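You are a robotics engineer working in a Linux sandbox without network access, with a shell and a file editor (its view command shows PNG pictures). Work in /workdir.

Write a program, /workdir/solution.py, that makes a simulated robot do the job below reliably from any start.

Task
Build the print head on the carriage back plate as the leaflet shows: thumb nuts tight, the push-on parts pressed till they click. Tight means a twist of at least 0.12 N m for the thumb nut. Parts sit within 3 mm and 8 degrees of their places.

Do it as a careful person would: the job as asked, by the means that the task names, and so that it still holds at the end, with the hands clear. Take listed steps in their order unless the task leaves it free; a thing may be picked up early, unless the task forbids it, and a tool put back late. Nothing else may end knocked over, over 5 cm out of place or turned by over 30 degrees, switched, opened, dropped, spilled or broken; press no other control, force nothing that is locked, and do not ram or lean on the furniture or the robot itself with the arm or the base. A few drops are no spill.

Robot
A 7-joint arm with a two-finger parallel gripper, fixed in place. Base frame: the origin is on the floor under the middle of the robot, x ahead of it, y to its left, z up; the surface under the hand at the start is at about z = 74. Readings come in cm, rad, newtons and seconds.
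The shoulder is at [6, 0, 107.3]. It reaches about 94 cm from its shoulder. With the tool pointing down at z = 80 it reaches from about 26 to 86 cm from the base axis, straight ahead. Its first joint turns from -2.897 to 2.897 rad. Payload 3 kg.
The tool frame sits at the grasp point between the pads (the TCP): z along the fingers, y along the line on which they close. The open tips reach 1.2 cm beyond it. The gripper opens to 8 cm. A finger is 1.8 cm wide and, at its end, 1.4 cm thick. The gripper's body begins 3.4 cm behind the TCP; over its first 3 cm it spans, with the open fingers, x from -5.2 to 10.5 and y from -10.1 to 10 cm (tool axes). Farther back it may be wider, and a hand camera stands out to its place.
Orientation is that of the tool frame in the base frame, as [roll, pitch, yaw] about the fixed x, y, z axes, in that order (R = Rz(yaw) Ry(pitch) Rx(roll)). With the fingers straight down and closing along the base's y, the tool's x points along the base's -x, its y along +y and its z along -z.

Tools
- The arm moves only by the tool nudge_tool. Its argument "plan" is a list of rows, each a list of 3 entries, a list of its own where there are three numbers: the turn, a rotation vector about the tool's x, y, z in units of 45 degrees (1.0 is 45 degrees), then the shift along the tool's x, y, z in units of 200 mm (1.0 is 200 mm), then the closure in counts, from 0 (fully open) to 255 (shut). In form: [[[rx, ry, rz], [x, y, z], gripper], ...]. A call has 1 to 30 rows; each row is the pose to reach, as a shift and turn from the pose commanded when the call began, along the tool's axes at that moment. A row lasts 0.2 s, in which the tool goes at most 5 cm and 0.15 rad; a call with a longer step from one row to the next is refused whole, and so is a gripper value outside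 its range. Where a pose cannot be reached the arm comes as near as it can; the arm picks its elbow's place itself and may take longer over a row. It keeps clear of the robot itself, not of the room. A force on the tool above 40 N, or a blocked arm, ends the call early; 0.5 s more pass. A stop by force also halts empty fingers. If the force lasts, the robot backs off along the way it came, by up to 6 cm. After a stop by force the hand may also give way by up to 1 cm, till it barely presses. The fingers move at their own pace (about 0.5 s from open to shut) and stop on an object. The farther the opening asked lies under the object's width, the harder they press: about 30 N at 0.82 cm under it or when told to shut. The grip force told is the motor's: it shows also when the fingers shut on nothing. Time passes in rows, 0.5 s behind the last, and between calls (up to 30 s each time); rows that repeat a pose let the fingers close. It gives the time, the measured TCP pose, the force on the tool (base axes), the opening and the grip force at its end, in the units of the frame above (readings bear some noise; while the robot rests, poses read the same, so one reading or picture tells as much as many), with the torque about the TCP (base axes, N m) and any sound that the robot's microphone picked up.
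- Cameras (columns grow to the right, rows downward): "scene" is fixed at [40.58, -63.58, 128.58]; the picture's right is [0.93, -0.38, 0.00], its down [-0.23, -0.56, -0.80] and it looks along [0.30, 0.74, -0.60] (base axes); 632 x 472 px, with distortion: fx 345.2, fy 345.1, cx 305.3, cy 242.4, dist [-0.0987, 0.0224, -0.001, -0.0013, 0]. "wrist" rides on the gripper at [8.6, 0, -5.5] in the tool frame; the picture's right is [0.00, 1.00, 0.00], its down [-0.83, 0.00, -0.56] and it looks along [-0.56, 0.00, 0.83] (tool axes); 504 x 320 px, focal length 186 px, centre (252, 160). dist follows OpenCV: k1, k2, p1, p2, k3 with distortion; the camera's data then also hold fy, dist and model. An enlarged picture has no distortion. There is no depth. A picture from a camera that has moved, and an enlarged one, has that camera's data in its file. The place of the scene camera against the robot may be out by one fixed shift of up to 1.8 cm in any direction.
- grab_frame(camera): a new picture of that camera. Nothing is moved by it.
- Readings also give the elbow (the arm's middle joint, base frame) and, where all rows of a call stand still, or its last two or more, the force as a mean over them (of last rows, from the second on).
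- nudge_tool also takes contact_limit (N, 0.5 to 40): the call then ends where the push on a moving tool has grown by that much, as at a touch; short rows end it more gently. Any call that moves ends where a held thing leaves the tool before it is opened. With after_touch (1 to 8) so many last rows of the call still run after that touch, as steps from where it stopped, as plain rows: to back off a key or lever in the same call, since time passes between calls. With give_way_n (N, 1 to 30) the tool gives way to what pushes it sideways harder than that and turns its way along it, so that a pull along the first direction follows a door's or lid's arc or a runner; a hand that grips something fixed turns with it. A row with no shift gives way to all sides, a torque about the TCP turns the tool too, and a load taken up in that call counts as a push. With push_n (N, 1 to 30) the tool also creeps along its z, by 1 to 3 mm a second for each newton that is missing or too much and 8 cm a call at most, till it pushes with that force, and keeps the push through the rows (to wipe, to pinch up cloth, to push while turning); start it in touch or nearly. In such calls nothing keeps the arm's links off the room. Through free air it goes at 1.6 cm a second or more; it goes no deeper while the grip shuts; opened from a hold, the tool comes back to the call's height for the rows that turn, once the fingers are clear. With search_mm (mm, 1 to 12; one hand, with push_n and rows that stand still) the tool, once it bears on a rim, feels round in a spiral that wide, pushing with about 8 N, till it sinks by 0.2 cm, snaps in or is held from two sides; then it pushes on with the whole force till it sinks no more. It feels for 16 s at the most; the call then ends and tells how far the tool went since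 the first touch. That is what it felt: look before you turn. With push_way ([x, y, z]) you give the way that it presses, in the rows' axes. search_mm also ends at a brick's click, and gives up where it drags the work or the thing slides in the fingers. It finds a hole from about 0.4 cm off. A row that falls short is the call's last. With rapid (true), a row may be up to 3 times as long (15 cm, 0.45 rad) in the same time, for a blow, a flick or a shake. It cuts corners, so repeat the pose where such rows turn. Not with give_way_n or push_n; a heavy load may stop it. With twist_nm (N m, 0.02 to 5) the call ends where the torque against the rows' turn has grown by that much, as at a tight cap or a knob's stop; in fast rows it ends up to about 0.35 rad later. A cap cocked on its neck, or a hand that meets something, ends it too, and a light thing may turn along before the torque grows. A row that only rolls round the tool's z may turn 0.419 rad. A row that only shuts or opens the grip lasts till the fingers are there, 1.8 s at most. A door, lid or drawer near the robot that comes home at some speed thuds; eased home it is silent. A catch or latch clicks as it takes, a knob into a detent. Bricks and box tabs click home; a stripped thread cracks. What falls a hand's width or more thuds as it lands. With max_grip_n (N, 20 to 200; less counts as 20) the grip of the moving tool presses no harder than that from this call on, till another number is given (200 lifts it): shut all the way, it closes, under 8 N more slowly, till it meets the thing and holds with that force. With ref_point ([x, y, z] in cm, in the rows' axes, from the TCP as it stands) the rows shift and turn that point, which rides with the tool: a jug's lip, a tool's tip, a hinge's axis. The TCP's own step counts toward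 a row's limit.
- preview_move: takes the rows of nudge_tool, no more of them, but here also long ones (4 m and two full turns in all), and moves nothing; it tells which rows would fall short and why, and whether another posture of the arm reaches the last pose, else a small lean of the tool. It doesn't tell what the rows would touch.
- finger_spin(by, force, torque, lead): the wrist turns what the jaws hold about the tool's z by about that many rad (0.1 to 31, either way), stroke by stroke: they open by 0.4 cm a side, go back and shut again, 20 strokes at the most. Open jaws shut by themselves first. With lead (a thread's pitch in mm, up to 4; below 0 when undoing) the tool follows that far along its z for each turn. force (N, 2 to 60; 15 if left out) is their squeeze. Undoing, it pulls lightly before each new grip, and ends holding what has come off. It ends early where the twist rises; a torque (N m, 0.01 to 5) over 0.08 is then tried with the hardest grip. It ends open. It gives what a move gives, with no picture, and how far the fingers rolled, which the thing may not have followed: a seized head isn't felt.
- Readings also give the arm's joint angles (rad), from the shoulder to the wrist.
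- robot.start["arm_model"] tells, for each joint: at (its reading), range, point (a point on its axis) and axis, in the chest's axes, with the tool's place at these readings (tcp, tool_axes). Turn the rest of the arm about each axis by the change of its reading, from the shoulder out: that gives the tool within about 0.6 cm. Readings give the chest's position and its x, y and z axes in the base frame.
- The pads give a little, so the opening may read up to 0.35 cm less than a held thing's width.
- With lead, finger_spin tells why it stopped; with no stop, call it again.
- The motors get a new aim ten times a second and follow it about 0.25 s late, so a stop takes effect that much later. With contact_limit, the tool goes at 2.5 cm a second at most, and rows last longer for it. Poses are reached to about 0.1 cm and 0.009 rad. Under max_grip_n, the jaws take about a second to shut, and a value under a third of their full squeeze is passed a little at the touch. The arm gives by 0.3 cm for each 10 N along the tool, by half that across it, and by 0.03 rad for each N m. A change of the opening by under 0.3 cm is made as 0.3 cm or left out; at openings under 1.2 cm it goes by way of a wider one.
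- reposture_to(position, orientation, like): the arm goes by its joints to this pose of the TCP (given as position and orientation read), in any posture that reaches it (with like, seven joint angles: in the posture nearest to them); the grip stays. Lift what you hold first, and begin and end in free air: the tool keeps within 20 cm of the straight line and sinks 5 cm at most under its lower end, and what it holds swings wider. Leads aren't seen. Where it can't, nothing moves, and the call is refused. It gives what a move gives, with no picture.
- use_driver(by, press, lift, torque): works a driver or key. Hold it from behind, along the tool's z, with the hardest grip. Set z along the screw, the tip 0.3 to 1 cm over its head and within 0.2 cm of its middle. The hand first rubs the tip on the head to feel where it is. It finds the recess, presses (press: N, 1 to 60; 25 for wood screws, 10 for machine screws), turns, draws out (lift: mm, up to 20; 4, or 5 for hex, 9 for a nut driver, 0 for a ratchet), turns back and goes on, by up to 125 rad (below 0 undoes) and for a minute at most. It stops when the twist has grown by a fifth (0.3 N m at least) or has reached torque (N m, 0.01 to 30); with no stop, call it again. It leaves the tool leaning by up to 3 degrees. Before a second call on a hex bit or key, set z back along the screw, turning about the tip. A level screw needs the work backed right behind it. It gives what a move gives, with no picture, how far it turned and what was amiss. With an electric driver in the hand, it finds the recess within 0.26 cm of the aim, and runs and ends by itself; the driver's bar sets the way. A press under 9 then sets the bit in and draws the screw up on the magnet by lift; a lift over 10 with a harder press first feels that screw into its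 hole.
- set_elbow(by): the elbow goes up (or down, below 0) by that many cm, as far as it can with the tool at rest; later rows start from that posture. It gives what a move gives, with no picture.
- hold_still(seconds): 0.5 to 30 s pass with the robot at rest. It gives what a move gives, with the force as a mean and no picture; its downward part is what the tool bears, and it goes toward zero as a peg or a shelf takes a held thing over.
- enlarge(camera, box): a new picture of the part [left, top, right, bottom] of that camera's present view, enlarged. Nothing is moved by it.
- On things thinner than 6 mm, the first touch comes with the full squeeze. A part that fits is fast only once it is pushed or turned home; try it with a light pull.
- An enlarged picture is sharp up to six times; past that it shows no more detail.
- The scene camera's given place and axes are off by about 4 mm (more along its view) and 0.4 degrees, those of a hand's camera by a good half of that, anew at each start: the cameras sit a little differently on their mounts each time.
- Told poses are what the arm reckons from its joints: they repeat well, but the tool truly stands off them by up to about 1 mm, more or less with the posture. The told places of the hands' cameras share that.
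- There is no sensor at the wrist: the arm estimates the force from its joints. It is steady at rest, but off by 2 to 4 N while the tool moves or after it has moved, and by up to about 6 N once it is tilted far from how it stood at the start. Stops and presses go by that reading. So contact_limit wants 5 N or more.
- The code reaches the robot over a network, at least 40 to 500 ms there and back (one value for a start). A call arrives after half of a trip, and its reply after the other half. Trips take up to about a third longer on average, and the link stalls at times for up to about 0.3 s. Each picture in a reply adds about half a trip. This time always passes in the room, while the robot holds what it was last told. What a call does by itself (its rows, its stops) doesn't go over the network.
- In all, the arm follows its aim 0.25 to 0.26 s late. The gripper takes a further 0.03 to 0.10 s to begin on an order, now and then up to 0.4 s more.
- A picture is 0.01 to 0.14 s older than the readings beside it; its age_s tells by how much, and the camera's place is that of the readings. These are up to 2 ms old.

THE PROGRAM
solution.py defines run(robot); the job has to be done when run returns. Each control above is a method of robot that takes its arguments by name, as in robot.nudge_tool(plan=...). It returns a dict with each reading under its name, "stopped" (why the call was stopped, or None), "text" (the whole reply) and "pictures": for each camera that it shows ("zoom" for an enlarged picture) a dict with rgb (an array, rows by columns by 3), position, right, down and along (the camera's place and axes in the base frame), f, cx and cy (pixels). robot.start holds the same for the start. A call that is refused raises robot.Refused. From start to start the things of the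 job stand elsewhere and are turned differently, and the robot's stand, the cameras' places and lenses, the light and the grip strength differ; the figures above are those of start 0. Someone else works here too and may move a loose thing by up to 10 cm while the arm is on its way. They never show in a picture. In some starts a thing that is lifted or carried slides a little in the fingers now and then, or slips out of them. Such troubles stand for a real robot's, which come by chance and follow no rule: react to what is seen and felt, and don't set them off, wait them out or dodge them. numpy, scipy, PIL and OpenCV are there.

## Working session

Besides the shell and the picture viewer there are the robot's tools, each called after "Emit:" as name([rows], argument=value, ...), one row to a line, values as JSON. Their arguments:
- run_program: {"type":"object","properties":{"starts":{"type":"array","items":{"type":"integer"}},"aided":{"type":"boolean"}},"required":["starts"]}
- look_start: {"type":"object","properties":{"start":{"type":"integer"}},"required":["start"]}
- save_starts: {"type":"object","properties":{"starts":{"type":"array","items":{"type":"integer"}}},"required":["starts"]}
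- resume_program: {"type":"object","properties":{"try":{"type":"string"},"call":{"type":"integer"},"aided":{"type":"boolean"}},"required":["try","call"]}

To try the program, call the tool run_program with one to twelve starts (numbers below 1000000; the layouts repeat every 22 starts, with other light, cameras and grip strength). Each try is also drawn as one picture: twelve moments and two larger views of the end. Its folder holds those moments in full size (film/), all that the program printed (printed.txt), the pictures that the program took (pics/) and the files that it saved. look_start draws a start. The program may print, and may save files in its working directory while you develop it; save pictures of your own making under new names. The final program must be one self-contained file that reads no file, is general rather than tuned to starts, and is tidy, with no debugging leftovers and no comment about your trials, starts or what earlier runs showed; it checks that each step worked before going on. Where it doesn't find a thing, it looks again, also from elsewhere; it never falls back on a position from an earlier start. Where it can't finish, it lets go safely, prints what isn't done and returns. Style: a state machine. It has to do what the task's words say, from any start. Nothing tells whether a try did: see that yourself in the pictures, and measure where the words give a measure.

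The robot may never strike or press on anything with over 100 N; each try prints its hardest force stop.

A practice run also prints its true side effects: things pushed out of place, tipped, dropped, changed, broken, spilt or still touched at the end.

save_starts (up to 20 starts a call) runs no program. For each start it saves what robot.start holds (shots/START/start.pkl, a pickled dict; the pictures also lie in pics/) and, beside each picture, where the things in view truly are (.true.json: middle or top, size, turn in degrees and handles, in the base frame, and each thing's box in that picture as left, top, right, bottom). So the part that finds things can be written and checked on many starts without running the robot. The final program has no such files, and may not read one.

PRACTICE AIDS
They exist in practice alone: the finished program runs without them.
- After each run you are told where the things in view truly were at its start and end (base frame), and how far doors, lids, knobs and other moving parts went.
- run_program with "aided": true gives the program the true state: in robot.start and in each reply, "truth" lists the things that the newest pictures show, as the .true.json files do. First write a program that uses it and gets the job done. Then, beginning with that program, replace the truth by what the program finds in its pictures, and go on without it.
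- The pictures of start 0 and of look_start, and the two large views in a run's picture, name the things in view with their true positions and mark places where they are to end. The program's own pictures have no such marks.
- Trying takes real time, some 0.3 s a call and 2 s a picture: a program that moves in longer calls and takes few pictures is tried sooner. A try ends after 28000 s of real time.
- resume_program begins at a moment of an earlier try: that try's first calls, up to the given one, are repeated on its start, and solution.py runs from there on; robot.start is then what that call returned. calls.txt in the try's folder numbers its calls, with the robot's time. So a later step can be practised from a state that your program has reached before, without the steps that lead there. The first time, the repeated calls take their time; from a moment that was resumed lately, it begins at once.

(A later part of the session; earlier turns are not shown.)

```bash
cd /workdir; cat src/c_parts.py
```

```text
# ----------------------------------------------------------------------------------------------
# The parts. Each has its origin in the middle of its underside; all axes agree in the built head.
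# ----------------------------------------------------------------------------------------------

TABLE = 74.0
SIDES = (-1, 1)
STUDS = [(-4.6, 3.5), (4.6, 3.5), (-5.6, -2.5), (5.6, -2.5)]
STUD_TOP = 5.02
CLAMP_PINS = [(1.7 * side, 3.3) for side in SIDES]
SHROUD_PINS = [(1.75 * side, 0.5) for side in SIDES]
DUCT_PINS = [(2.7 * side, -3.3) for side in SIDES]
FAN_PINS = [(1.6 * right, 1.6 * ahead) for right in SIDES for ahead in SIDES]


def add_holder(shape):
    shape.spacing = 0.25
    shape.box(span(8.8), span(5.2, 0.5), (0, 0.3), "grey")
    shape.box(span(7.37), span(4.78, 0.5), (0.3, 0.95), "grey", edges=False)
    shape.outline(rectangle(span(7.37), span(4.78, 0.5), 1.0))
    shape.outline(rectangle(span(6.94), span(4.33, 0.5), 1.0))
    shape.spacing = 0.1
    for x, y in STUDS:
        shape.circle(np.array([math.copysign(8.12, x), 0.5 + math.copysign(4, y), 0.44]), 0.34)
    return shape


def add_studs(shape):
    """The studs of the back plate, which has some play in its holder."""
    for x, y in STUDS:
        shape.spacing = 0.14
        shape.barrel((x, y, 0.95), (x, y, 4.82), 0.245, "steel", rims=(True, False))
        shape.spacing = 0.04
        shape.barrel((x, y, 4.82), (x, y, STUD_TOP), 0.245, "steel", end_radius=0.155, rims=(False, True), sides=False)
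    shape.spacing = 0.14
    return shape


def spacer_shape():
    shape = Shape(0.08)
    shape.barrel(Z * 0.04, Z * 0.96, 0.6, "steel", rims=(False, False))
    for shoulder, face in ((0.04, 0), (0.96, 1)):
        shape.barrel(Z * shoulder, Z * face, 0.6, "steel", end_radius=0.561, rims=(False, False), sides=False)
        shape.circle(Z * face, 0.263)
    shape.circle(Z * 1.0, 0.561)
    shape.circle(Z * 0.03, 0.595)
    return shape


def wheel_shape():
    shape = Shape(0.11)
    shape.barrel(Z * 0.215, Z * 0.775, 1.195, "black")
    shape.barrel(Z * 0, Z * 1.004, 0.794, "steel", rims=(False, False), sides=False)
    for shoulder, face in ((0.215, 0), (0.775, 1)):
        shape.barrel(Z * shoulder, Z * face, 1.195, "black", end_radius=0.968, rims=(False, True), sides=False)
        for radius in (0.264, 0.408, 0.664, 0.794):
            shape.circle(Z * face, radius)
    return shape


def nut_shape():
    shape = Shape(0.09)
    shape.barrel(Z * 0, Z * 0.31, 0.55)
    shape.barrel(Z * 0.33, Z * 1.25, 1.0, "brass", rims=(False, False))
    shape.barrel(Z * 1.25, Z * 1.3, 1.0, "brass", end_radius=0.955, rims=(False, True), sides=False)
    shape.circle(Z * 0.31, 0.98)
    for z in (0, 1.3):
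        shape.circle(Z * z, 0.275)
    return shape


def plate_shape():
    top = 1.03
    shape = Shape(0.3)
    shape.box(span(6.8), span(4.9), (0.6, top), "orange")
    shape.spacing = 0.11
    for x, y in STUDS:
        shape.circle(np.array([x, y, top]), 0.29)
        shape.barrel((x, y, 0), (x, y, 0.6), 0.5, rims=(False, False), sides=False)
    for x, y in CLAMP_PINS + SHROUD_PINS:
        shape.pin((x, y, top), 1.2, 0.235, 0.1, 0.25)
    for side in SIDES:
        for foot, tip, taper, height in (
            ((span(0.265, 2.7 * side), span(0.265, -3.3)), (span(0.125, 2.7 * side), span(0.125, -3.3)), 0.3, 0.97),
            (((0.64 * side, 1.06 * side), span(0.25, 3.3)), ((0.78 * side, 1.06 * side), span(0.114, 3.3)), 0.2, 1.72),
        ):
            shape.box(*foot, (top, top + height - taper))
            shape.prism(rectangle(*foot, top + height - taper), rectangle(*tip, top + height))
    return shape


def hot_end_shape():
    def on_axis(y):
        return np.array([0, y, 1.1])

    shape = Shape(0.14)
    shape.box(span(1.08), (-3.5, -2.27), (0.02, 2.18), "red")
    shape.barrel(on_axis(-4.1), on_axis(-3.5), 0.3, rims=(False, False), sides=False)
    shape.barrel(on_axis(-1.67), on_axis(1.78), 1.07, "steel", rims=(False, False), sides=False)
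    for fin in range(11):
        for y in span(0.07, -1.6 + 0.331 * fin):
            shape.circle(on_axis(y), 1.1, Y)
    shape.barrel(on_axis(2.05), on_axis(2.45), 0.8)
    shape.barrel(on_axis(2.45), on_axis(3.05), 0.6, rims=(False, False))
    shape.barrel(on_axis(3.05), on_axis(3.46), 0.8)
    shape.barrel(on_axis(4.15), on_axis(4.26), 0.49, sides=False)
    return shape


def clamp_shape():
    shape = Shape(0.11)
    for side in SIDES:
        shape.box((1.155 * side, 2.24 * side), span(0.47), (0, 2.03), "teal", edges=False)
        shape.circle(X * 1.7 * side, 0.275)
    shape.box(span(2.24), span(0.47), (2.03, 2.58), "teal", edges=False)
    shape.box(span(1.155), span(0.22), (1.75, 2.03), "teal")
    shape.arch(2.24, 1.155, 0.47, 2.03, 2.58)
    return shape


def duct_shape(side, paint):
    """side tells toward which end of x the spout points."""
    shape = Shape(0.1)
    shape.box(span(0.75), span(1.1), (0, 2.2), paint)
    root = [(0.75 * side, y, z) for y, z, _ in rectangle((-1.1, 0.1), (0.4, 1.8), 0)]
    mouth = [(1.8 * side, y, z) for y, z, _ in rectangle((-0.95, -0.35), (0.8, 1.4), 0)]
    shape.prism(root, mouth, paint)
    return shape


def shroud_shape():
    shape = Shape(0.14)
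    for side in SIDES:
        shape.box((1.25 * side, 2.25 * side), span(2), (0, 2.6), "blue", edges=False)
    shape.box(span(2.25), span(2), (2.6, 2.9), "blue", edges=False)
    shape.arch(2.25, 1.25, 2, 2.6, 2.9)
    shape.circle(Z * 2.9, 1.2)
    for x, y in FAN_PINS:
        shape.pin((x, y, 2.9), 1.66, 0.16, 0.07, 0.2)
    return shape


def frame_shape(height, rings, paint):
    """The square frame of the fan or of its guard."""
    shape = Shape(0.14)
    shape.box(span(2), span(2), (0, height), paint)
    shape.barrel(Z * 0, Z * (height + 0.004), rings[0], "steel", rims=(False, False), sides=False)
    for radius in rings:
        shape.circle(Z * height, radius)
    shape.circle(Z * 0, rings[-1])
    for x, y in FAN_PINS:
        for z in (0, height):
            shape.circle(np.array([x, y, z]), 0.217)
    return shape


@dataclass
class Grip:
    axis: np.ndarray  # the fingers close along it
    width: float
    point: tuple  # where the fingertips are on the upright part
    mounts: bool = True  # whether the fingers have room on the print head with it
    skew: float = 0.2  # how far askew the fingers may meet the part and still turn it square


@dataclass(eq=False)
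class Kind:
    name: str
    shape: Shape
    paint: str
    period: float  # the turn about z after which it is the same; 0 if it is round
    grips: tuple = ()
    lies: tuple = ()  # the turns about x and y, in quarters, by which it may lie other than upright

    @cached_property
    def middle(self):
        corners = self.shape.corners
        return (corners.min(axis=0) + corners.max(axis=0)) / 2

    @cached_property
    def radius(self):
        return float(np.linalg.norm(self.shape.corners - self.middle, axis=1).max())

    @cached_property
    def painted(self):
        return np.vstack([corners for corners, _, paint in self.shape.solids if paint == self.paint])

    @cached_property
    def patch(self):
        """The middle of the painted body."""
        return (self.painted.min(axis=0) + self.painted.max(axis=0)) / 2

    @cached_property
    def top(self):
        """The height of the surface on which the part is pressed."""
        return self.painted[:, 2].max()

    @property
    def reversible(self):
        return not self.period and (2, 0) not in self.lies

    @cached_property
    def rests(self):
        """The ways to lie on the level of the origin, upright first."""
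        turns = [pose(rotvec=np.array([*quarters, 0]) * math.pi / 2) for quarters in ((0, 0), *self.lies)]
        return [shift(z=-apply(one, self.shape.corners)[:, 2].min()) @ one for one in turns]


@dataclass(eq=False)
class Thing:
    kind: Kind
    frame: np.ndarray
    share: float = 1.0  # how much of its edges was seen
    merit: float = math.inf  # how well it looked like its kind in all
    sure: bool = True

    @property
    def middle(self):
        return apply(self.frame, self.kind.middle)

    @property
    def corners(self):
        return apply(self.frame, self.kind.shape.corners)

    @property
    def upright(self):
        return self.frame[2, 2] > 0.94

    @property
    def perched(self):
        """Whether it lies askew or on top of something."""
        return self.up[2] < 0.995 or self.corners[:, 2].min() > TABLE + 0.25

    def overlaps(self, other):
        large, small = sorted((self, other), key=lambda thing: -thing.kind.radius)
        corners = large.kind.shape.corners
        return bool(np.all(np.abs(apply(inverse(large.frame), small.middle) - large.kind.middle) < np.ptp(corners, axis=0) / 2 + 0.2))

    @property
    def up(self):
        """The most nearly vertical of the axes along which the part can lie."""
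        own = self.frame[:3, :3].T
        axes = own if self.kind.period else (own[2], unit(Z - own[2] * own[2, 2]))
        return max((side * axis for axis in axes for side in SIDES), key=lambda axis: axis[2])

    @property
    def tilt(self):
        """The turn about its middle by which the part is off the level."""
        return pose(self.middle, unit(np.cross(Z, self.up)) * math.acos(min(self.up[2], 1))) @ shift(*-self.middle)


ON_RIM = ((1, 0),)
ON_SIDE = ((1, 0), (0, 1), (2, 0))
ON_ANY_SIDE = (*ON_SIDE, (-1, 0), (0, -1))
CLAMP_GRIPS = (
    Grip(X, 4.48, (0, 0, 1.6)),
    Grip(Y, 0.94, (0, 0, 1.5), mounts=False, skew=0.7),
    *(Grip(Z, 2.58, (1.7 * side, 0, 1.29), mounts=False, skew=0.36) for side in SIDES),
)
DUCT_GRIPS = (Grip(Y, 2.2, (0, 0, 0.8)), Grip(X, 1.5, (0, 1.15, 0.6), mounts=False))
SHROUD_GRIPS = (
    Grip(X, 4.5, (0, 0, 1.4), skew=0.36),
    *(Grip(X, 4.5, (0, 1.4 * side, 1.4), mounts=False) for side in SIDES),
    Grip(Y, 4.0, (0, 0, 1.8), mounts=False, skew=0.36),
    *(Grip(Y, 4.0, (1.75 * side, 0, 1.4), mounts=False) for side in SIDES),
)
FRAME_GRIPS = tuple(Grip(axis, 4.0, (0, 0, 0.15), skew=0.36) for axis in (X, Y))
HOT_END_GRIPS = (Grip(X, 2.2, (0, -1.9, 0.4), skew=0.9), Grip(X, 2.2, (0, 0.4, 0.4), mounts=False, skew=0.9))
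GUARD_RINGS = (0.754, 0.94, 1.255, 1.437, 1.806)

JIG_SHAPE = add_studs(add_holder(Shape()))
HOLDER = Kind("holder", add_holder(Shape()), "grey", FULL_TURN)
BACK = Kind("back plate", add_studs(Shape()), "grey", FULL_TURN)
SPACER = Kind("spacer", spacer_shape(), "steel", 0, (Grip(X, 1.2, (0, 0, 0.22)),), ON_RIM)
WHEEL = Kind("wheel", wheel_shape(), "black", 0, (Grip(X, 2.4, (0, 0, 0.15)),), ON_RIM)
PLATE = Kind("front plate", plate_shape(), "orange", FULL_TURN, (Grip(X, 3.97, (0, 0.5, 1.18)),))
NUT = Kind("thumb nut", nut_shape(), "brass", 0, (Grip(X, 2.0, (0, 0, 0.55)),), ((1, 0), (2, 0)))
HOT_END = Kind("hot end", hot_end_shape(), "red", FULL_TURN, HOT_END_GRIPS)
CLAMP = Kind("clamp", clamp_shape(), "teal", math.pi, CLAMP_GRIPS, ON_SIDE)
YELLOW_DUCT = Kind("yellow duct", duct_shape(1, "yellow"), "yellow", FULL_TURN, DUCT_GRIPS, ON_ANY_SIDE)
GREEN_DUCT = Kind("green duct", duct_shape(-1, "green"), "green", FULL_TURN, DUCT_GRIPS, ON_ANY_SIDE)
SHROUD = Kind("shroud", shroud_shape(), "blue", math.pi, SHROUD_GRIPS, ON_SIDE)
FAN = Kind("fan", frame_shape(1.0, (0.81, 1.85), "black"), "black", math.pi / 2, FRAME_GRIPS, ON_SIDE[::2])
GUARD = Kind("guard", frame_shape(0.8, GUARD_RINGS, "steel"), "steel", math.pi / 2, FRAME_GRIPS, ON_SIDE[::2])
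KINDS = (PLATE, HOT_END, SHROUD, GUARD, FAN, CLAMP, GREEN_DUCT, WHEEL, NUT, YELLOW_DUCT, SPACER)


@dataclass(eq=False)
class Step:
    """One part of the leaflet, which is lowered onto pins of its base; places are in the frame of the back plate."""

    kind: Kind
    base: Kind
    seat: tuple
    pins: list
    entry: float  # how far above its seat it meets the pins
    push_opening: float  # the opening at which the fingertips fit on its top
    clicks: bool = False
    thing: Thing = None  # the part, once it is there
    sure: bool = False  # whether it was found to be home and fast
    tries: int = 0


def leaflet():
    deck = 4.03
    fan_pins = [(x, y + 0.5) for x, y in FAN_PINS]
    return [
        *(Step(SPACER, BACK, (*stud, 1.0), [stud], STUD_TOP - 1.0, 0.75) for stud in STUDS),
        *(Step(WHEEL, BACK, (*stud, 2.0), [stud], STUD_TOP - 2.0, 1.0) for stud in STUDS),
        Step(PLATE, BACK, (0, 0, 3.0), STUDS, STUD_TOP - 3.0, 0.0),
        *(Step(NUT, BACK, (*stud, 4.1), [stud], STUD_TOP - 4.1, None) for stud in STUDS),
        Step(HOT_END, PLATE, (0, 0.55, deck), CLAMP_PINS, 1.3, 0.0),
        Step(CLAMP, PLATE, (0, 3.3, deck), CLAMP_PINS, 1.2, 1.3, clicks=True),
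        Step(YELLOW_DUCT, PLATE, (*DUCT_PINS[0], deck), DUCT_PINS[:1], 0.97, 0.0, clicks=True),
        Step(GREEN_DUCT, PLATE, (*DUCT_PINS[1], deck), DUCT_PINS[1:], 0.97, 0.0, clicks=True),
        Step(SHROUD, PLATE, (0, 0.5, deck), SHROUD_PINS, 1.2, 2.5, clicks=True),
        Step(FAN, SHROUD, (0, 0.5, deck + 2.9), fan_pins, 1.66, 2.6),
        Step(GUARD, SHROUD, (0, 0.5, deck + 3.9), fan_pins, 0.66, 2.6, clicks=True),
    ]


# ----------------------------------------------------------------------------------------------
# The hand, in the tool's frame
# ----------------------------------------------------------------------------------------------


def finger_shape(opening):
    shape = Shape(0.06, margin=0.1)
    for side in SIDES:

        def out(*distances):
            return [side * (opening / 2 + distance) for distance in distances]

        shape.box(span(0.88), out(-0.1, 1.43), (-0.54, 1.0), edges=False)
        shape.prism(rectangle(span(0.9), out(0.8, 1.6), -0.54), rectangle(span(1.1), out(1.8, 2.8), -2.3), edges=False)
        for x, z, reach in ((0.88, -0.543, (0.1, 0.75)), (0.88, 0.959, (0.25, 0.8)), (-0.88, -0.543, (0, 0.6))):
            shape.line(*[(x + 0.001 * x, y, z + 0.001 * z) for y in out(*reach)])
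        for y in out(0.933, 1.426):
            shape.line((0.881, y, -0.5), (0.881, y, 0.85))
    return shape


def surface(lower, upper, step):
    """Points on the faces of a solid that lies between two rectangles."""
    counts = [max(2, math.ceil(norm(edge) / step) + 1) for edge in (lower[1] - lower[0], lower[3] - lower[0], upper[0] - lower[0])]
    weights = np.stack(np.meshgrid(*(np.linspace(0, 1, count) for count in counts)), axis=-1).reshape(-1, 3)
    first, second, up = weights[((weights == 0) | (weights == 1)).any(axis=1)].T[..., None]
    low, high = (end[0] + first * (end[1] - end[0]) + second * (end[3] - end[0]) for end in (lower, upper))
    return low + up * (high - low)


@cache
def hand_points(opening):
    """Points on the hand, and the room that each is to keep below it."""
    pieces = [
        (rectangle(span(2.6), span(10.1), -3.4), rectangle(span(3.2), span(10.1), -6), 0.6, 0.4),
        (rectangle((-5.2, -3), span(3.5), -4.5), rectangle((-5.2, -3), span(3.5), -6), 0.8, 0.4),
        (rectangle((6.8, 9.6), span(1.6), -3.4), rectangle((6.8, 10.6), span(1.6), -5), 0.6, 0.3),
        (rectangle((3, 7), span(0.6), -5.5), rectangle((3, 7), span(0.6), -6), 0.8, 0.4),
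        (rectangle(span(5.2), span(10.1), -10), rectangle(span(5.2), span(5.2), -25), 2.5, 1.0),
    ]
    for side in SIDES:
        tip, knee, root = (side * (opening / 2 + np.array(ends)) for ends in ((0, 1.43), (0.8, 1.6), (1.8, 2.8)))
        pieces.append((rectangle(span(0.9), tip, 1.2), rectangle(span(0.9), tip, -0.55), 0.35, 0))
        pieces.append((rectangle(span(0.9), knee, -0.55), rectangle(span(1.1), root, -2.3), 0.45, 0.2))
    clouds = [surface(lower, upper, step) for lower, upper, step, _ in pieces]
    return np.vstack(clouds), np.concatenate([np.full(len(cloud), piece[3]) for cloud, piece in zip(clouds, pieces)])
```

```bash
cd /workdir; cat src/d_fit.py src/e_find.py
```

```text
# ----------------------------------------------------------------------------------------------
# Pictures, and fitting shapes to the edges in them
# ----------------------------------------------------------------------------------------------

WEAKEST_EDGE = 2.5
PIXEL_SPREAD = 1.5
DIRECTIONS = 8


def disc(radius):
    size = 2 * round(radius) + 1
    return cv2.getStructuringElement(cv2.MORPH_ELLIPSE, (size, size))


def lattice(step, reaches):
    """Points at even steps that reach so far from zero along x, y and z."""
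    axes = [step * np.arange(-round(reach / step), round(reach / step) + 1) for reach in reaches]
    return np.stack(np.meshgrid(*axes), axis=-1).reshape(-1, 3)


def camera_pose(data):
    left, _, right = np.linalg.svd(np.array([data["right"], data["down"], data["along"]]).T)
    frame = pose(data["position"])
    frame[:3, :3] = left @ right
    return frame


def sample(image, pixels):
    pixels = np.asarray(pixels, np.float32)
    return cv2.remap(image, pixels[..., 0], pixels[..., 1], cv2.INTER_LINEAR, borderMode=cv2.BORDER_REPLICATE)


class Picture:
    """A picture of the hand camera; blockers are (shape, camera_from_shape) of things known to be in view."""

    def __init__(self, data, tool, mount, blockers=()):
        self.rgb = np.asarray(data["rgb"])
        self.focal = data["f"]
        self.centre = np.array([data["cx"], data["cy"]]) - 0.5
        self.size = np.array(self.rgb.shape[1::-1])
        self.tool = tool
        self.camera = tool @ mount
        self.blockers = list(blockers)
        self._spread_maps = {}

    @cached_property
    def gradients(self):
        tone = cv2.GaussianBlur(np.sqrt(self.rgb.astype(np.float32) + 8), (0, 0), 1.0)
        slopes = [cv2.Sobel(tone, cv2.CV_32F, dx, 1 - dx, scale=1 / 8) for dx in (1, 0)]
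        grain = np.median(np.linalg.norm(slopes[0], axis=2)) + 0.004
        return [slope / grain for slope in slopes]

    @cached_property
    def edge_maps(self):
        """For each of some directions, how sure it is that an edge runs across it: from 0 to 1 for each pixel."""
        right, down = self.gradients
        xx, xy, yy = ((first * second).sum(axis=2) for first, second in ((right, right), (right, down), (down, down)))
        maps = []
        for angle in np.arange(DIRECTIONS) * math.pi / DIRECTIONS:
            cos, sin = math.cos(angle), math.sin(angle)
            across = np.abs(cos * cos * xx + 2 * cos * sin * xy + sin * sin * yy)
            strength = np.maximum(np.sqrt(across) - 1.2 * np.sqrt(np.abs(xx + yy - across)) - 1.5, 0)
            maps.append(strength / (strength + 4))
        return maps

    def match(self, shape, frame, offsets, tolerance):
        """How well the shape's edges lie on the picture's within tolerance, if camera_from_shape is shifted by each offset."""
        points, _, normals = self.visible_edges(shape, frame, margin=-40)
        if len(points) < 10:
            return np.zeros(len(offsets))
        every = slice(None, None, math.ceil(len(points) / 160))
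        radius = int(np.clip(round(tolerance * self.focal / frame[2, 3]), 1, 20))
        if radius not in self._spread_maps:
            spread = [cv2.GaussianBlur(cv2.dilate(one, disc(radius)), (0, 0), radius / 2) for one in self.edge_maps]
            self._spread_maps[radius] = np.pad(spread, ((0, 0), (1, 1), (1, 1)), constant_values=0.2)
        directions = np.round(np.arctan2(normals[every, 1], normals[every, 0]) * DIRECTIONS / math.pi).astype(int) % DIRECTIONS
        moved = (apply(frame, points[every]) + offsets[:, None]).astype(np.float32)
        columns, rows = np.moveaxis(np.clip(self.pixels(moved) + 1.5, 0, self.size + 1).astype(int), 2, 0)
        return self._spread_maps[radius][directions, rows, columns].mean(axis=1)

    def pixels(self, points):
        """Pixels of points that are given in the camera's frame."""
        return self.centre + self.focal * points[..., :2] / np.maximum(points[..., 2:], 0.1)

    def project(self, points):
        return self.pixels(apply(inverse(self.camera), points))

    def inside(self, pixels, margin=0):
        return ((pixels >= margin) & (pixels <= self.size - 1 - margin)).all(axis=-1)

    def onto_level(self, pixels, height):
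        """Where the rays through the pixels meet a level plane."""
        flat = (np.asarray(pixels, float) - self.centre) / self.focal
        rays = np.concatenate([flat, np.ones_like(flat[..., :1])], axis=-1) @ self.camera[:3, :3].T
        return self.camera[:3, 3] + rays * (height - self.camera[2, 3]) / np.minimum(rays[..., 2:], -1e-3)

    def visible_edges(self, shape, frame, margin=3):
        """The shape's edge points in view, with their pixels and normals; frame is camera_from_shape."""
        eye = inverse(frame)[:3, 3]
        points, tangents = shape.edges_from(eye)
        pixels = self.pixels(apply(frame, points))
        along = self.pixels(apply(frame, points + 0.01 * tangents)) - pixels
        keep = self.inside(pixels, margin) & (np.linalg.norm(along, axis=1) > 0.002 * self.focal / norm(eye))
        keep[keep] = ~shape.hides(points[keep], eye)
        for blocker, place in self.blockers:
            back = inverse(place)
            keep[keep] = ~blocker.hides(apply(back @ frame, points[keep]), back[:3, 3], blocker.margin)
        return points[keep], pixels[keep], unit(along[keep])[:, ::-1] * (1, -1)

    def edge_strength(self, pixels, normals):
        """How much the picture changes across the given directions and not along them, in units of its grain."""
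        right, down = (sample(slope, pixels) for slope in self.gradients)
        nx, ny = normals[..., :1], normals[..., 1:]
        across = np.linalg.norm(right * nx + down * ny, axis=-1)
        return np.maximum(across - 0.6 * np.linalg.norm(down * nx - right * ny, axis=-1), 0)

    def nearest_edges(self, pixels, normals, reach):
        """Offset along each normal to the likeliest edge within reach, and the weight that it deserves."""
        steps = np.arange(-math.ceil(reach) - 1, math.ceil(reach) + 2, dtype=np.float32)
        strength = self.edge_strength(pixels[:, None] + steps[:, None] * normals[:, None], normals[:, None])
        before, middle, after = strength[:, :-2], strength[:, 1:-1], strength[:, 2:]
        peaks = (middle >= before) & (middle > after) & (middle > WEAKEST_EDGE)
        score = peaks * np.sqrt(np.minimum(middle, 40)) * np.exp(-((steps[1:-1] / reach) ** 2))
        rows, best = np.arange(len(pixels)), score.argmax(axis=1)
        before, middle, after = before[rows, best], middle[rows, best], after[rows, best]
        offsets = steps[1:-1][best] + 0.5 * (after - before) / np.maximum(2 * middle - before - after, 1e-6)
        found = peaks[rows, best]
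        return np.where(found, offsets, 0), found * middle**2 / (middle**2 + (2 * WEAKEST_EDGE) ** 2)


@dataclass
class Fit:
    state: np.ndarray
    spread: np.ndarray
    shares: list
    counts: list
    frame: np.ndarray = None

    @property
    def share(self):
        """The part of all edge points in view that lie on an edge of their picture."""
        return float(np.dot(self.shares, self.counts) / max(sum(self.counts), 1))

    @property
    def evidence(self):
        """Speaks for a fit that explains many edges over one that has few of them to miss."""
        return (self.share - 0.55) * (sum(self.counts) if self.share > 0.55 else 1)


def fit_edges(sights, frames_of, spreads, start=None, reaches=(10, 7, 5, 3, 2, 2)):
    """Finds the state that lays each (picture, shape) of sights on its edges.

    frames_of(state) gives camera_from_shape for each sight; spreads tell how far from zero the state is expected.
    """
    spreads = np.asarray(spreads, float)
    state = np.zeros(len(spreads)) if start is None else np.array(start, float)
    for reach in reaches:
        matches = []
        for (picture, shape), frame in zip(sights, frames_of(state)):
            points, pixels, normals = picture.visible_edges(shape, frame)
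            offsets, weights = picture.nearest_edges(pixels, normals, reach) if len(points) else (np.zeros(0),) * 2
            matches.append((points, normals, (pixels * normals).sum(axis=1) + offsets, weights))

        def misfits(trial):
            return [
                (picture.pixels(apply(frame, points)) * normals).sum(axis=1) - goals
                for (picture, _), frame, (points, normals, goals, _) in zip(sights, frames_of(trial), matches)
            ]

        misfit = np.concatenate(misfits(state))
        trust = np.concatenate([match[3] for match in matches])
        slopes = np.stack([np.concatenate(misfits(state + step)) - misfit for step in np.eye(len(state)) * 1e-4], 1) / 1e-4
        step = np.zeros(len(state))
        for scale in (0.7, 0.5, 0.35, 0.3):
            weights = trust / (1 + ((misfit + slopes @ step) / (scale * reach)) ** 2) ** 2 / PIXEL_SPREAD**2
            normal = slopes.T @ (slopes * weights[:, None]) + np.diag(spreads**-2)
            step = -np.linalg.solve(normal, slopes.T @ (weights * misfit) + state / spreads**2)
        state = state + step
    hits = [(np.abs(misfit) < 1.2) & (match[3] > 0) for misfit, match in zip(misfits(state), matches)]
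    shares = [float(hit.mean()) if len(hit) else 0.0 for hit in hits]
    return Fit(state, np.sqrt(np.diag(np.linalg.inv(normal))), shares, [len(hit) for hit in hits])


# ----------------------------------------------------------------------------------------------
# Finding things on the bench
# ----------------------------------------------------------------------------------------------


@lru_cache(maxsize=4)
def tints_of(picture):
    """Lightness, redness and blueness of each pixel, as logarithms, against those of the bench's wood."""
    red, green, blue = np.moveaxis(np.log(cv2.GaussianBlur(picture.rgb.astype(np.float32), (0, 0), 0.8) + 8), 2, 0)
    tints = np.dstack([green, red - green, blue - green])
    wood = np.array([np.median(green), 0.16, -0.3])
    for tolerance in (0.22, 0.12, 0.08):
        near = np.linalg.norm((tints - wood) * (0.15, 1, 1), axis=2) < tolerance
        if near.any():
            wood = np.median(tints[near], axis=0)
    return tints - wood.astype(np.float32)


def jig_guesses(picture):
    """Poses of grey rectangles of about the jig's size."""
    cell = 0.25
    corner = picture.camera[:2, 3] - 60
    grid = corner + cell * np.dstack(np.mgrid[:480, :480][::-1])
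    pixels = picture.project(np.dstack([grid, np.full(grid.shape[:2], TABLE + 0.5)]))
    tints = sample(tints_of(picture), pixels)
    grey = picture.inside(pixels) & (tints[..., 2] > 0.17) & (np.abs(tints[..., 1] + 0.15) < 0.2)
    grey = cv2.morphologyEx(ndimage.binary_fill_holes(grey).astype(np.uint8), cv2.MORPH_OPEN, disc(3 / cell))
    for contour in cv2.findContours(grey, cv2.RETR_EXTERNAL, cv2.CHAIN_APPROX_NONE)[0]:
        centre, (length, width), degrees = cv2.minAreaRect(contour)
        if length < width:
            length, width, degrees = width, length, degrees + 90
        if abs(length * cell - 17.6) < 3 and abs(width * cell - 10.4) < 2.5:
            yield pose((*(corner + cell * np.array(centre)), TABLE), Z * math.radians(degrees))


def fit_pose(pictures, shape, frame, spreads=(1, 1, 0.05, 0.002, 0.002, 0.3), reaches=(10, 7, 5, 3, 2, 2)):
    """Fits a thing that stands still; the spreads are those of its shift and turn in the base frame."""
    backs = [inverse(picture.camera) for picture in pictures]
    sights = [(picture, shape) for picture in pictures]
    fit = fit_edges(sights, lambda state: [back @ nudged(frame, state) for back in backs], spreads, reaches=reaches)
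    fit.frame = nudged(frame, fit.state)
    return fit


# Least and most lightness, redness and blueness of each paint
PAINTS = {
    "orange": ((-1.4, 0.22, -1.3), (0.5, 0.8, -0.08)),
    "red": ((-2.2, 0.5, -0.08), (0.1, 2.0, 0.7)),
    "teal": ((-1.6, -2.0, 0.1), (0.6, -0.42, 0.56)),
    "green": ((-1.6, -2.0, -0.6), (0.6, -0.42, 0.14)),
    "blue": ((-2.0, -2.0, 0.5), (0.4, -0.28, 2.0)),
    "yellow": ((-1.4, -0.2, -4.0), (0.9, 0.3, -0.4)),
    "brass": ((-1.4, -0.2, -1.3), (1.2, 0.25, -0.2)),
    "black": ((-4.0, -0.36, -0.05), (-0.65, 0.25, 0.7)),
    "steel": ((-0.7, -0.32, 0.09), (1.2, 0.04, 0.5)),
}


def grown(mask, radius):
    return cv2.dilate(mask.astype(np.uint8), disc(radius)) > 0


def fill(mask, picture, corners, value):
    pixels = np.clip(picture.project(corners), -9999, 9999)
    cv2.fillConvexPoly(mask, cv2.convexHull(pixels.round().astype(np.int32)), value)


def silhouette(picture, thing, paint=None):
    mask = np.zeros(picture.size[::-1], np.uint8)
    for corners, _, own in thing.kind.shape.solids:
        if paint in (None, own):
            fill(mask, picture, apply(thing.frame, corners), 1)
    return mask > 0


def covered(picture, things, paint=None):
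    """Where the things show in the picture, or where they show the paint."""
    mask = np.zeros(picture.size[::-1], np.uint8)
    solids = [(apply(thing.frame, corners), own) for thing in things for corners, _, own in thing.kind.shape.solids]
    for corners, own in sorted(solids, key=lambda solid: solid[0][:, 2].max()):
        fill(mask, picture, corners, int(paint in (None, own)))
    return grown(mask, 3)


def painted(picture, paint):
    low, high = PAINTS[paint]
    tints = tints_of(picture)
    return ((tints > low) & (tints < high)).all(axis=2)


def patch_map(picture, mask, kind):
    """How clearly the mask has a patch of about the size of the kind's painted body at each pixel, and its radius."""
    distance = norm(picture.onto_level(picture.size / 2, TABLE) - picture.camera[:3, 3])
    radius = math.sqrt(np.ptp(kind.painted[:, :2], axis=0).prod() / math.pi) * picture.focal / distance
    shrink = min(1.0, 6 / radius)
    small = cv2.resize(mask.astype(np.float32), None, fx=shrink, fy=shrink, interpolation=cv2.INTER_AREA)
    core, around = (cv2.GaussianBlur(small, (0, 0), width * radius * shrink, borderType=cv2.BORDER_CONSTANT) for width in (0.6, 1.5))
    return cv2.resize(core - around, mask.shape[::-1], interpolation=cv2.INTER_CUBIC), radius


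def peaks(values, reach, least):
    """The indices of the values that are the largest within reach, the highest first."""
    found = np.argwhere((values > least) & (values == ndimage.maximum_filter(values, 2 * round(reach) + 1)))
    return found[np.argsort(-values[tuple(found.T)])]


def search(picture, shape, frames, reach, step, spreads):
    """The best fit of the shape within reach, sideways, of any of the frames."""
    back = inverse(picture.camera)
    offsets = lattice(step, (reach, reach, 0))
    scores = np.array([picture.match(shape, back @ frame, offsets @ back[:3, :3].T, 0.7 * step) for frame in frames])
    best = np.argsort(-scores.max(axis=1))[:3]
    starts = [shift(*offsets[scores[index].argmax()]) @ frames[index] for index in best]
    pixels = max(3.0, 1.5 * step * picture.focal / norm((back @ frames[0])[:3, 3]))
    fits = [fit_pose([picture], shape, start, spreads, (*np.geomspace(pixels, 2, 4), 2)) for start in starts]
    return max(fits, key=lambda fit: fit.share)


LYING = (0.5, 0.5, 0.02, 0.002, 0.002, 0.2)


def identify(picture, kind, pixel, rests):
    """The kind's best fit to the patch at the pixel; in doubt it is taken to be upright."""
    reach = 0.3 * kind.radius + 0.3
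    step = max(0.1, reach / 6)
    fits = []
    for rest in rests:
        period = kind.period if abs(rest[2, 2]) > 0.9 else FULL_TURN
        count = max(1, math.ceil(period * kind.radius / step / 2))
        spot = picture.onto_level(pixel, TABLE + apply(rest, kind.patch)[2])
        turned = [turn(Z, period * index / count) @ rest for index in range(count)]
        frames = [shift(*(spot - apply(frame, kind.patch))) @ frame for frame in turned]
        fits.append(search(picture, kind.shape, frames, reach, step, LYING))
    return max(fits, key=lambda fit: fit.evidence + 0.02 * sum(fit.counts) * (fit is fits[0] and fit.evidence > 0))


def bare_wood(picture):
    tints = tints_of(picture)
    return (np.hypot(tints[..., 1], tints[..., 2]) < 0.11 + 0.08 * np.abs(tints[..., 0])) & (tints[..., 0] > -1.2)


def judge(picture, thing, paint, clear):
    """Weighs a sighting by its edges, its paint and its clear surroundings; a large part beats what shows within it."""
    kind = thing.kind
    scale = picture.focal / norm(thing.middle - picture.camera[:3, 3])
    seen = picture.inside(picture.project(thing.corners), 0.4 * scale).mean()
    thing.merit, thing.sure = 0.0, False
    if thing.share > 0.56 and seen >= (0.7 if kind.radius > 4 else 1):
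        whole = silhouette(picture, thing)
        ring = grown(whole, 0.6 * scale) & ~grown(whole, 0.2 * scale)
        inside, outside, around = paint[silhouette(picture, thing, kind.paint)].mean(), paint[ring].mean(), clear[ring].mean()
        if inside > 0.25 and outside < 0.25 and around > 0.5:
            thing.merit = thing.share + min(inside, 0.4) + around + 0.5 * math.log(kind.radius)
            thing.sure = thing.share > max(0.65, 1.1 - inside) and around > 0.92


def detect(picture, known=(), tumbled=()):
    """The parts on the bench besides the known ones, and the doubtful ones; tumbled kinds may lie in any way."""
    wood, taken = bare_wood(picture), covered(picture, known)
    sightings = []
    for kind in KINDS:
        paint = painted(picture, kind.paint) & ~taken
        clearness, radius = patch_map(picture, ndimage.binary_fill_holes(paint) & ~taken, kind)
        for row, column in peaks(clearness, 0.8 * radius, 0.16):
            around = picture.onto_level((column, row), TABLE + 1) + (kind.radius + 0.6) * Shape.spokes(Z, 24)
            if taken[row, column] or sample((wood | taken).astype(np.float32), picture.project(around)[None]).mean() < 0.4:
                continue
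            fit = identify(picture, kind, (column, row), kind.rests if kind in tumbled else kind.rests[:1])
            thing = Thing(kind, fit.frame, fit.share)
            judge(picture, thing, paint, wood | taken)
            sightings.append(thing)
            if thing.sure:
                taken = taken | covered(picture, [thing])
    found = []
    for thing in sorted(sightings, key=lambda thing: -thing.merit):
        if thing.merit > 0 and covered(picture, found)[silhouette(picture, thing)].mean() < 0.4:
            found.append(thing)
    return found, [thing for thing in sightings if thing not in found]


def traces(picture, kind, known):
    """Patches of the kind's paint that no known thing explains; on the grey holder, any strange edges."""
    holder, *others = known
    scale = picture.focal / norm(picture.onto_level(picture.size / 2, TABLE + 2) - picture.camera[:3, 3])
    found = ndimage.binary_fill_holes(painted(picture, kind.paint)) & ~covered(picture, known, kind.paint)
    if kind.paint in ("steel", "black"):
        explained = grown(covered(picture, others), 0.1 * scale).astype(np.uint8)
        for pixel in picture.visible_edges(HOLDER.shape, inverse(picture.camera) @ holder.frame, -9)[1]:
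            cv2.circle(explained, pixel.round().astype(int).tolist(), round(0.48 * scale), 1, -1)
        strange = grown((np.max(picture.edge_maps, axis=0) > 0.55) & (explained == 0), 0.15 * scale)
        found = np.where(covered(picture, known, "grey"), strange, found)
    too_wide = ndimage.distance_transform_edt(found) > 1.4 * kind.radius * scale
    return found & (ndimage.distance_transform_edt(~too_wide) > 1.6 * kind.radius * scale) if too_wide.any() else found


def likely_places(pictures, kind, known, middle):
    """Points, at any height, where the pictures agree on a patch that may be a part of the kind."""
    step = 0.3
    axes = [middle[0] + np.arange(-16, 16, step), middle[1] + np.arange(-16, 16, step), TABLE + np.arange(0.3, 11, step)]
    points = np.stack(np.meshgrid(*axes, indexing="ij"), axis=-1)
    total, count = np.zeros(points.shape[:3]), np.zeros(points.shape[:3])
    for picture in pictures:
        clearness, _ = patch_map(picture, traces(picture, kind, known), kind)
        pixels = picture.project(points.reshape(-1, len(axes[2]), 3))
        inside = picture.inside(pixels).reshape(total.shape)
        total += inside * np.sqrt(sample(clearness, pixels).clip(min=0)).reshape(total.shape)
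        count += inside
    return [points[tuple(index)] for index in peaks(total / (count + 1), kind.radius / step, 0.17)]


def centre_of(pictures, masks, place, radius):
    """The point near the place on which the masks of all pictures are centred."""
    for _ in range(4):
        normal, right_side = 0.01 * np.eye(3), 0.01 * place
        for picture, mask in zip(pictures, masks):
            eye, pixels = picture.camera[:3, 3], np.argwhere(mask)[:, ::-1]
            near = np.linalg.norm(pixels - picture.project(place), axis=1) < 1.3 * radius * picture.focal / norm(place - eye)
            if near.any():
                ray = unit(picture.onto_level(pixels[near].mean(axis=0), TABLE) - eye)
                across = np.eye(3) - np.outer(ray, ray)
                normal, right_side = normal + across, right_side + across @ eye
        place = np.maximum(np.linalg.solve(normal, right_side), (-math.inf, -math.inf, TABLE + 0.4))
    return place


def fit_anyhow(pictures, kind, place, attitude):
    """The kind's best fit at the place in any pose that is not too far from the attitude of the given frame."""
    step = min(0.5, 1.2 / kind.radius)
    turns = [rotvec for rotvec in lattice(step, [5 * step] * 3) if norm(rotvec) < 5.2 * step]
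    reach = 0.15 * kind.radius + 0.3
    offsets = lattice(reach / 2, [reach] * 3)
    backs = [inverse(picture.camera) for picture in pictures]
    blockers = [picture.blockers for picture in pictures]
    starts = []
    for picture in pictures:
        picture.blockers = []
    for rotvec in turns:
        frame = pose(rotvec=rotvec) @ attitude
        frame = shift(*(place - apply(frame, kind.patch))) @ frame
        scores = sum(picture.match(kind.shape, back @ frame, offsets @ back[:3, :3].T, 0.4 * reach) for picture, back in zip(pictures, backs))
        starts.append((scores.max() - 0.01 * norm(rotvec), shift(*offsets[scores.argmax()]) @ frame))
    for picture, own in zip(pictures, blockers):
        picture.blockers = own
    starts = sorted(starts, key=lambda start: -start[0])[:20]
    fits = [fit_pose(pictures, kind.shape, frame, (0.5, 0.5, 0.5, 0.3, 0.3, 0.3), (14, 11, 8, 6, 4, 3, 2, 2)) for _, frame in starts]
    fit = max(fits, key=lambda fit: fit.evidence - 0.01 * sum(fit.counts) * norm(twist_between(attitude, fit.frame)[3:]))
    if kind.reversible and fit.frame[2, 2] < 0:
        fit.frame = fit.frame @ pose(2 * kind.middle, X * math.pi)
    return Thing(kind, fit.frame, fit.share)
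```

```bash
cd /workdir; cat src/f_arm.py
```

```text
# ----------------------------------------------------------------------------------------------
# The arm and its hand camera
# ----------------------------------------------------------------------------------------------

SHOULDER = np.array([6.0, 0.0, 107.3])
DOWN = turn(Y, math.pi)
FULL_OPENING = 8.0
ROLL_MIDDLE = 0.785
LONGEST_STRETCH = 70.3
GIVE = 0.03  # cm for each N along the fingers
FIRM_GRIP = 100  # N; more than the fingers have, but they close slowly under any limit


def tool_pose(position, heading, lean=0.0):
    """Fingers down, the camera looking along the heading; a lean above zero lowers the camera's side."""
    return pose(position, Z * heading) @ turn(Y, -lean) @ DOWN


def polar(position):
    x, y = position[:2] - SHOULDER[:2]
    return np.array([math.hypot(x, y), math.atan2(y, x), position[2]])


def from_polar(radius, azimuth, z):
    return np.array([SHOULDER[0] + radius * math.cos(azimuth), radius * math.sin(azimuth), z])


def wrist_roll(tool):
    """How far the last joint stands from the middle of its range."""
    return wrap(math.atan2(-tool[0, 1], tool[1, 1]) - polar(tool[:3, 3])[1] - ROLL_MIDDLE)


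def stretch(tool):
    """How far the upper arm and the forearm have to span."""
    wrist = tool[:3, 3] - 20.7 * tool[:3, 2] - SHOULDER
    along = wrist @ tool[:3, 2]
    return math.hypot(along, norm(wrist - along * tool[:3, 2]) - 8.8)


def in_reach(tool):
    """Whether the arm gets there with some travel left in its joints."""
    radius, azimuth, _ = polar(tool[:3, 3])
    outward = math.atan2(tool[:2, 2] @ (math.cos(azimuth), math.sin(azimuth)), -tool[2, 2])
    return 22 < stretch(tool) < LONGEST_STRETCH and abs(wrist_roll(tool)) < 2.55 and outward < max(0.05, 0.0127 * radius - 0.36)


def path(start, end, step=4.0, turn_step=0.13):
    """Poses that lead round the shoulder from start to end, within the arm's reach and the last joint's range."""
    first, last = polar(start[:3, 3]), polar(end[:3, 3])
    swing = wrist_roll(end) + last[1] - wrist_roll(start) - first[1]
    rest = rotvec_of(turn(Z, -swing) @ end @ inverse(start))
    length = norm((last - first) * (1, max(first[0], last[0]), 1))
    count = max(1, math.ceil(length / step), math.ceil((abs(swing) + norm(rest)) / turn_step))
    longest = max(LONGEST_STRETCH, stretch(start), stretch(end))
    poses = []
    for done in np.arange(1, count + 1) / count:
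        tool = turn(Z, done * swing) @ pose(rotvec=done * rest) @ start
        radius, azimuth, z = first + done * (last - first)
        tool[:3, 3] = from_polar(radius, azimuth, z)
        tool[:3, 3] = from_polar(radius - max(stretch(tool) - longest, 0), azimuth, z)
        poses.append(tool)
    return poses


class Arm:
    """Moves to poses of the base frame. The robot takes steps from its commanded pose, which aim keeps track of."""

    def __init__(self, robot):
        self.robot = robot
        self.asked_opening = FULL_OPENING
        self._read(robot.start)
        self.aim = self.tool

    def _read(self, reply):
        self.reply = reply
        self.tool = pose(reply["position"], Rotation.from_euler("xyz", reply["orientation"]).as_rotvec())
        self.opening = reply["gripper_width"]
        self.stopped = bool(reply["stopped"])
        self.clicked = any(sound in str(reply.get("heard")) for sound in ("snap", "click"))

    def follow(self, poses, openings=None, **options):
        """Runs one row for each pose; tells whether it got through all of them."""
        openings = openings or [self.asked_opening] * len(poses)
        steps = [inverse(self.aim) @ frame for frame in poses]
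        rows = [
            [(rotvec_of(step) / (math.pi / 4)).tolist(), (step[:3, 3] / 20).tolist(), closure_for(opening)]
            for step, opening in zip(steps, openings)
        ]
        self._read(self.robot.nudge_tool(plan=rows, **options))
        self.asked_opening = openings[-1]
        self.aim = self.tool if self.stopped else poses[-1]
        return not self.stopped

    def move(self, target, opening=None):
        """Goes through free air; tells whether it arrived."""
        poses = path(self.aim, target)
        for first in range(0, len(poses), 22):
            some = poses[first : first + 22]
            self.follow(some, None if opening is None else [opening] * len(some))
            error = twist_between(some[-1], self.tool)
            if self.stopped or norm(error[:3]) > 0.6 or norm(error[3:]) > 0.05:
                self.aim = self.tool
                return False
        self.aim = nudged(self.aim, error * np.where(np.abs(error) > 0.15, 1, 0.3))
        return True

    def rise(self, height, opening=None):
        return self.move(shift(z=height) @ self.aim, opening)

    def descend(self, drops, limit, aside=(0, 0), up=Z):
        """Goes down in a straight line, a row for each of the drops, till it touches; tells whether it did."""
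        start = shift(*aside) @ self.aim
        if not self.follow([shift(*-drop * up) @ start for drop in drops], contact_limit=limit):
            self.aim = shift(*up * ((self.tool - start)[:3, 3] @ up)) @ start
        return self.stopped

    def press(self, force, rows=5):
        """Pushes down with a force and eases off again; tells whether something clicked."""
        start = self.aim
        self.follow([start] * rows, push_n=force)
        clicked, reached = self.clicked, shift(z=self.tool[2, 3] - start[2, 3]) @ start
        self.aim = shift(z=-GIVE * max(self.reply["ft_force"][2], 0)) @ reached
        self.follow([reached])
        return clicked or self.clicked

    def grip(self, opening, force=FIRM_GRIP):
        for _ in range(3):
            if self.follow([self.aim], [opening], max_grip_n=force):
                break


def closure_for(opening):
    return int(np.clip(round(255 * (1 - opening / FULL_OPENING)), 0, 255))


class Eye:
    def __init__(self, robot, arm):
        self.robot = robot
        self.arm = arm
        self.whole = robot.start["pictures"]["wrist"]
        self.told_mount = inverse(arm.tool) @ camera_pose(self.whole)
        self.mount = self.told_mount

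    def _picture(self, data):
        fingers = (finger_shape(self.arm.opening), inverse(self.mount))
        return Picture(data, self.arm.tool, self.mount, [fingers])

    def wide(self):
        return self._picture(self.robot.grab_frame(camera="wrist")["pictures"]["wrist"])

    def enlarged(self, centre, zoom):
        size = np.array(self.whole["rgb"].shape[1::-1])
        half = size / 2 / np.clip(zoom, 1.01, 6)
        centre = np.clip(centre, half + 0.01, size - half - 0.01)
        box = np.concatenate([centre - half, centre + half]).tolist()
        return self._picture(self.robot.enlarge(camera="wrist", box=box)["pictures"]["zoom"])

    def on(self, points, margin=0.4):
        """A picture that just holds the points, with a margin in cm."""
        whole = Picture(self.whole, self.arm.tool, self.mount)
        pixels = whole.project(points) + 0.5
        border = margin * whole.focal / norm(np.mean(points, axis=0) - whole.camera[:3, 3])
        low, high = pixels.min(axis=0) - border, pixels.max(axis=0) + border
        return self.enlarged((low + high) / 2, (whole.size / (high - low)).min())

    def calibrate(self):
        """Finds where the camera truly sits from how it sees the fingers; tells whether that worked."""
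        fingers = finger_shape(FULL_OPENING)
        tips = [apply(self.arm.tool, fingers.points[fingers.points[:, 1] * side > 0]) for side in SIDES]
        sights = [(self.on(points, 0.8), fingers) for points in tips]
        for picture, _ in sights:
            picture.blockers = []

        def frames_of(state):
            return [inverse(nudged(self.told_mount, state))] * len(sights)

        offsets = lattice(0.08, (0.96, 0.96, 0.96))
        turned = -offsets @ self.told_mount[:3, :3]
        scores = sum(picture.match(fingers, inverse(self.told_mount), turned, 0.05) for picture, _ in sights)
        fit = fit_edges(sights, frames_of, [0.3] * 3 + [0.003] * 3, (*offsets[scores.argmax()], 0, 0, 0), (7, 5, 3, 2, 2))
        self.mount = nudged(self.told_mount, fit.state)
        return fit.share > 0.68

    def refine(self, pictures, shape, frame):
        """Fits a thing and the camera's place on the hand together to pictures from several sides."""

        def frames_of(state):
            return [inverse(picture.tool @ nudged(self.mount, state[6:])) @ nudged(frame, state[:6]) for picture in pictures]

        spreads = (1, 1, 0.3, 0.002, 0.002, 0.2, 0.01, 0.01, 0.01, 0.002, 0.002, 0.002)
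        fit = fit_edges([(picture, shape) for picture in pictures], frames_of, spreads, reaches=(10, 8, 6, 4, 3, 2, 2))
        fit.frame = nudged(frame, fit.state[:6])
        if fit.share > 0.6:
            self.mount = nudged(self.mount, fit.state[6:])
        return fit
```

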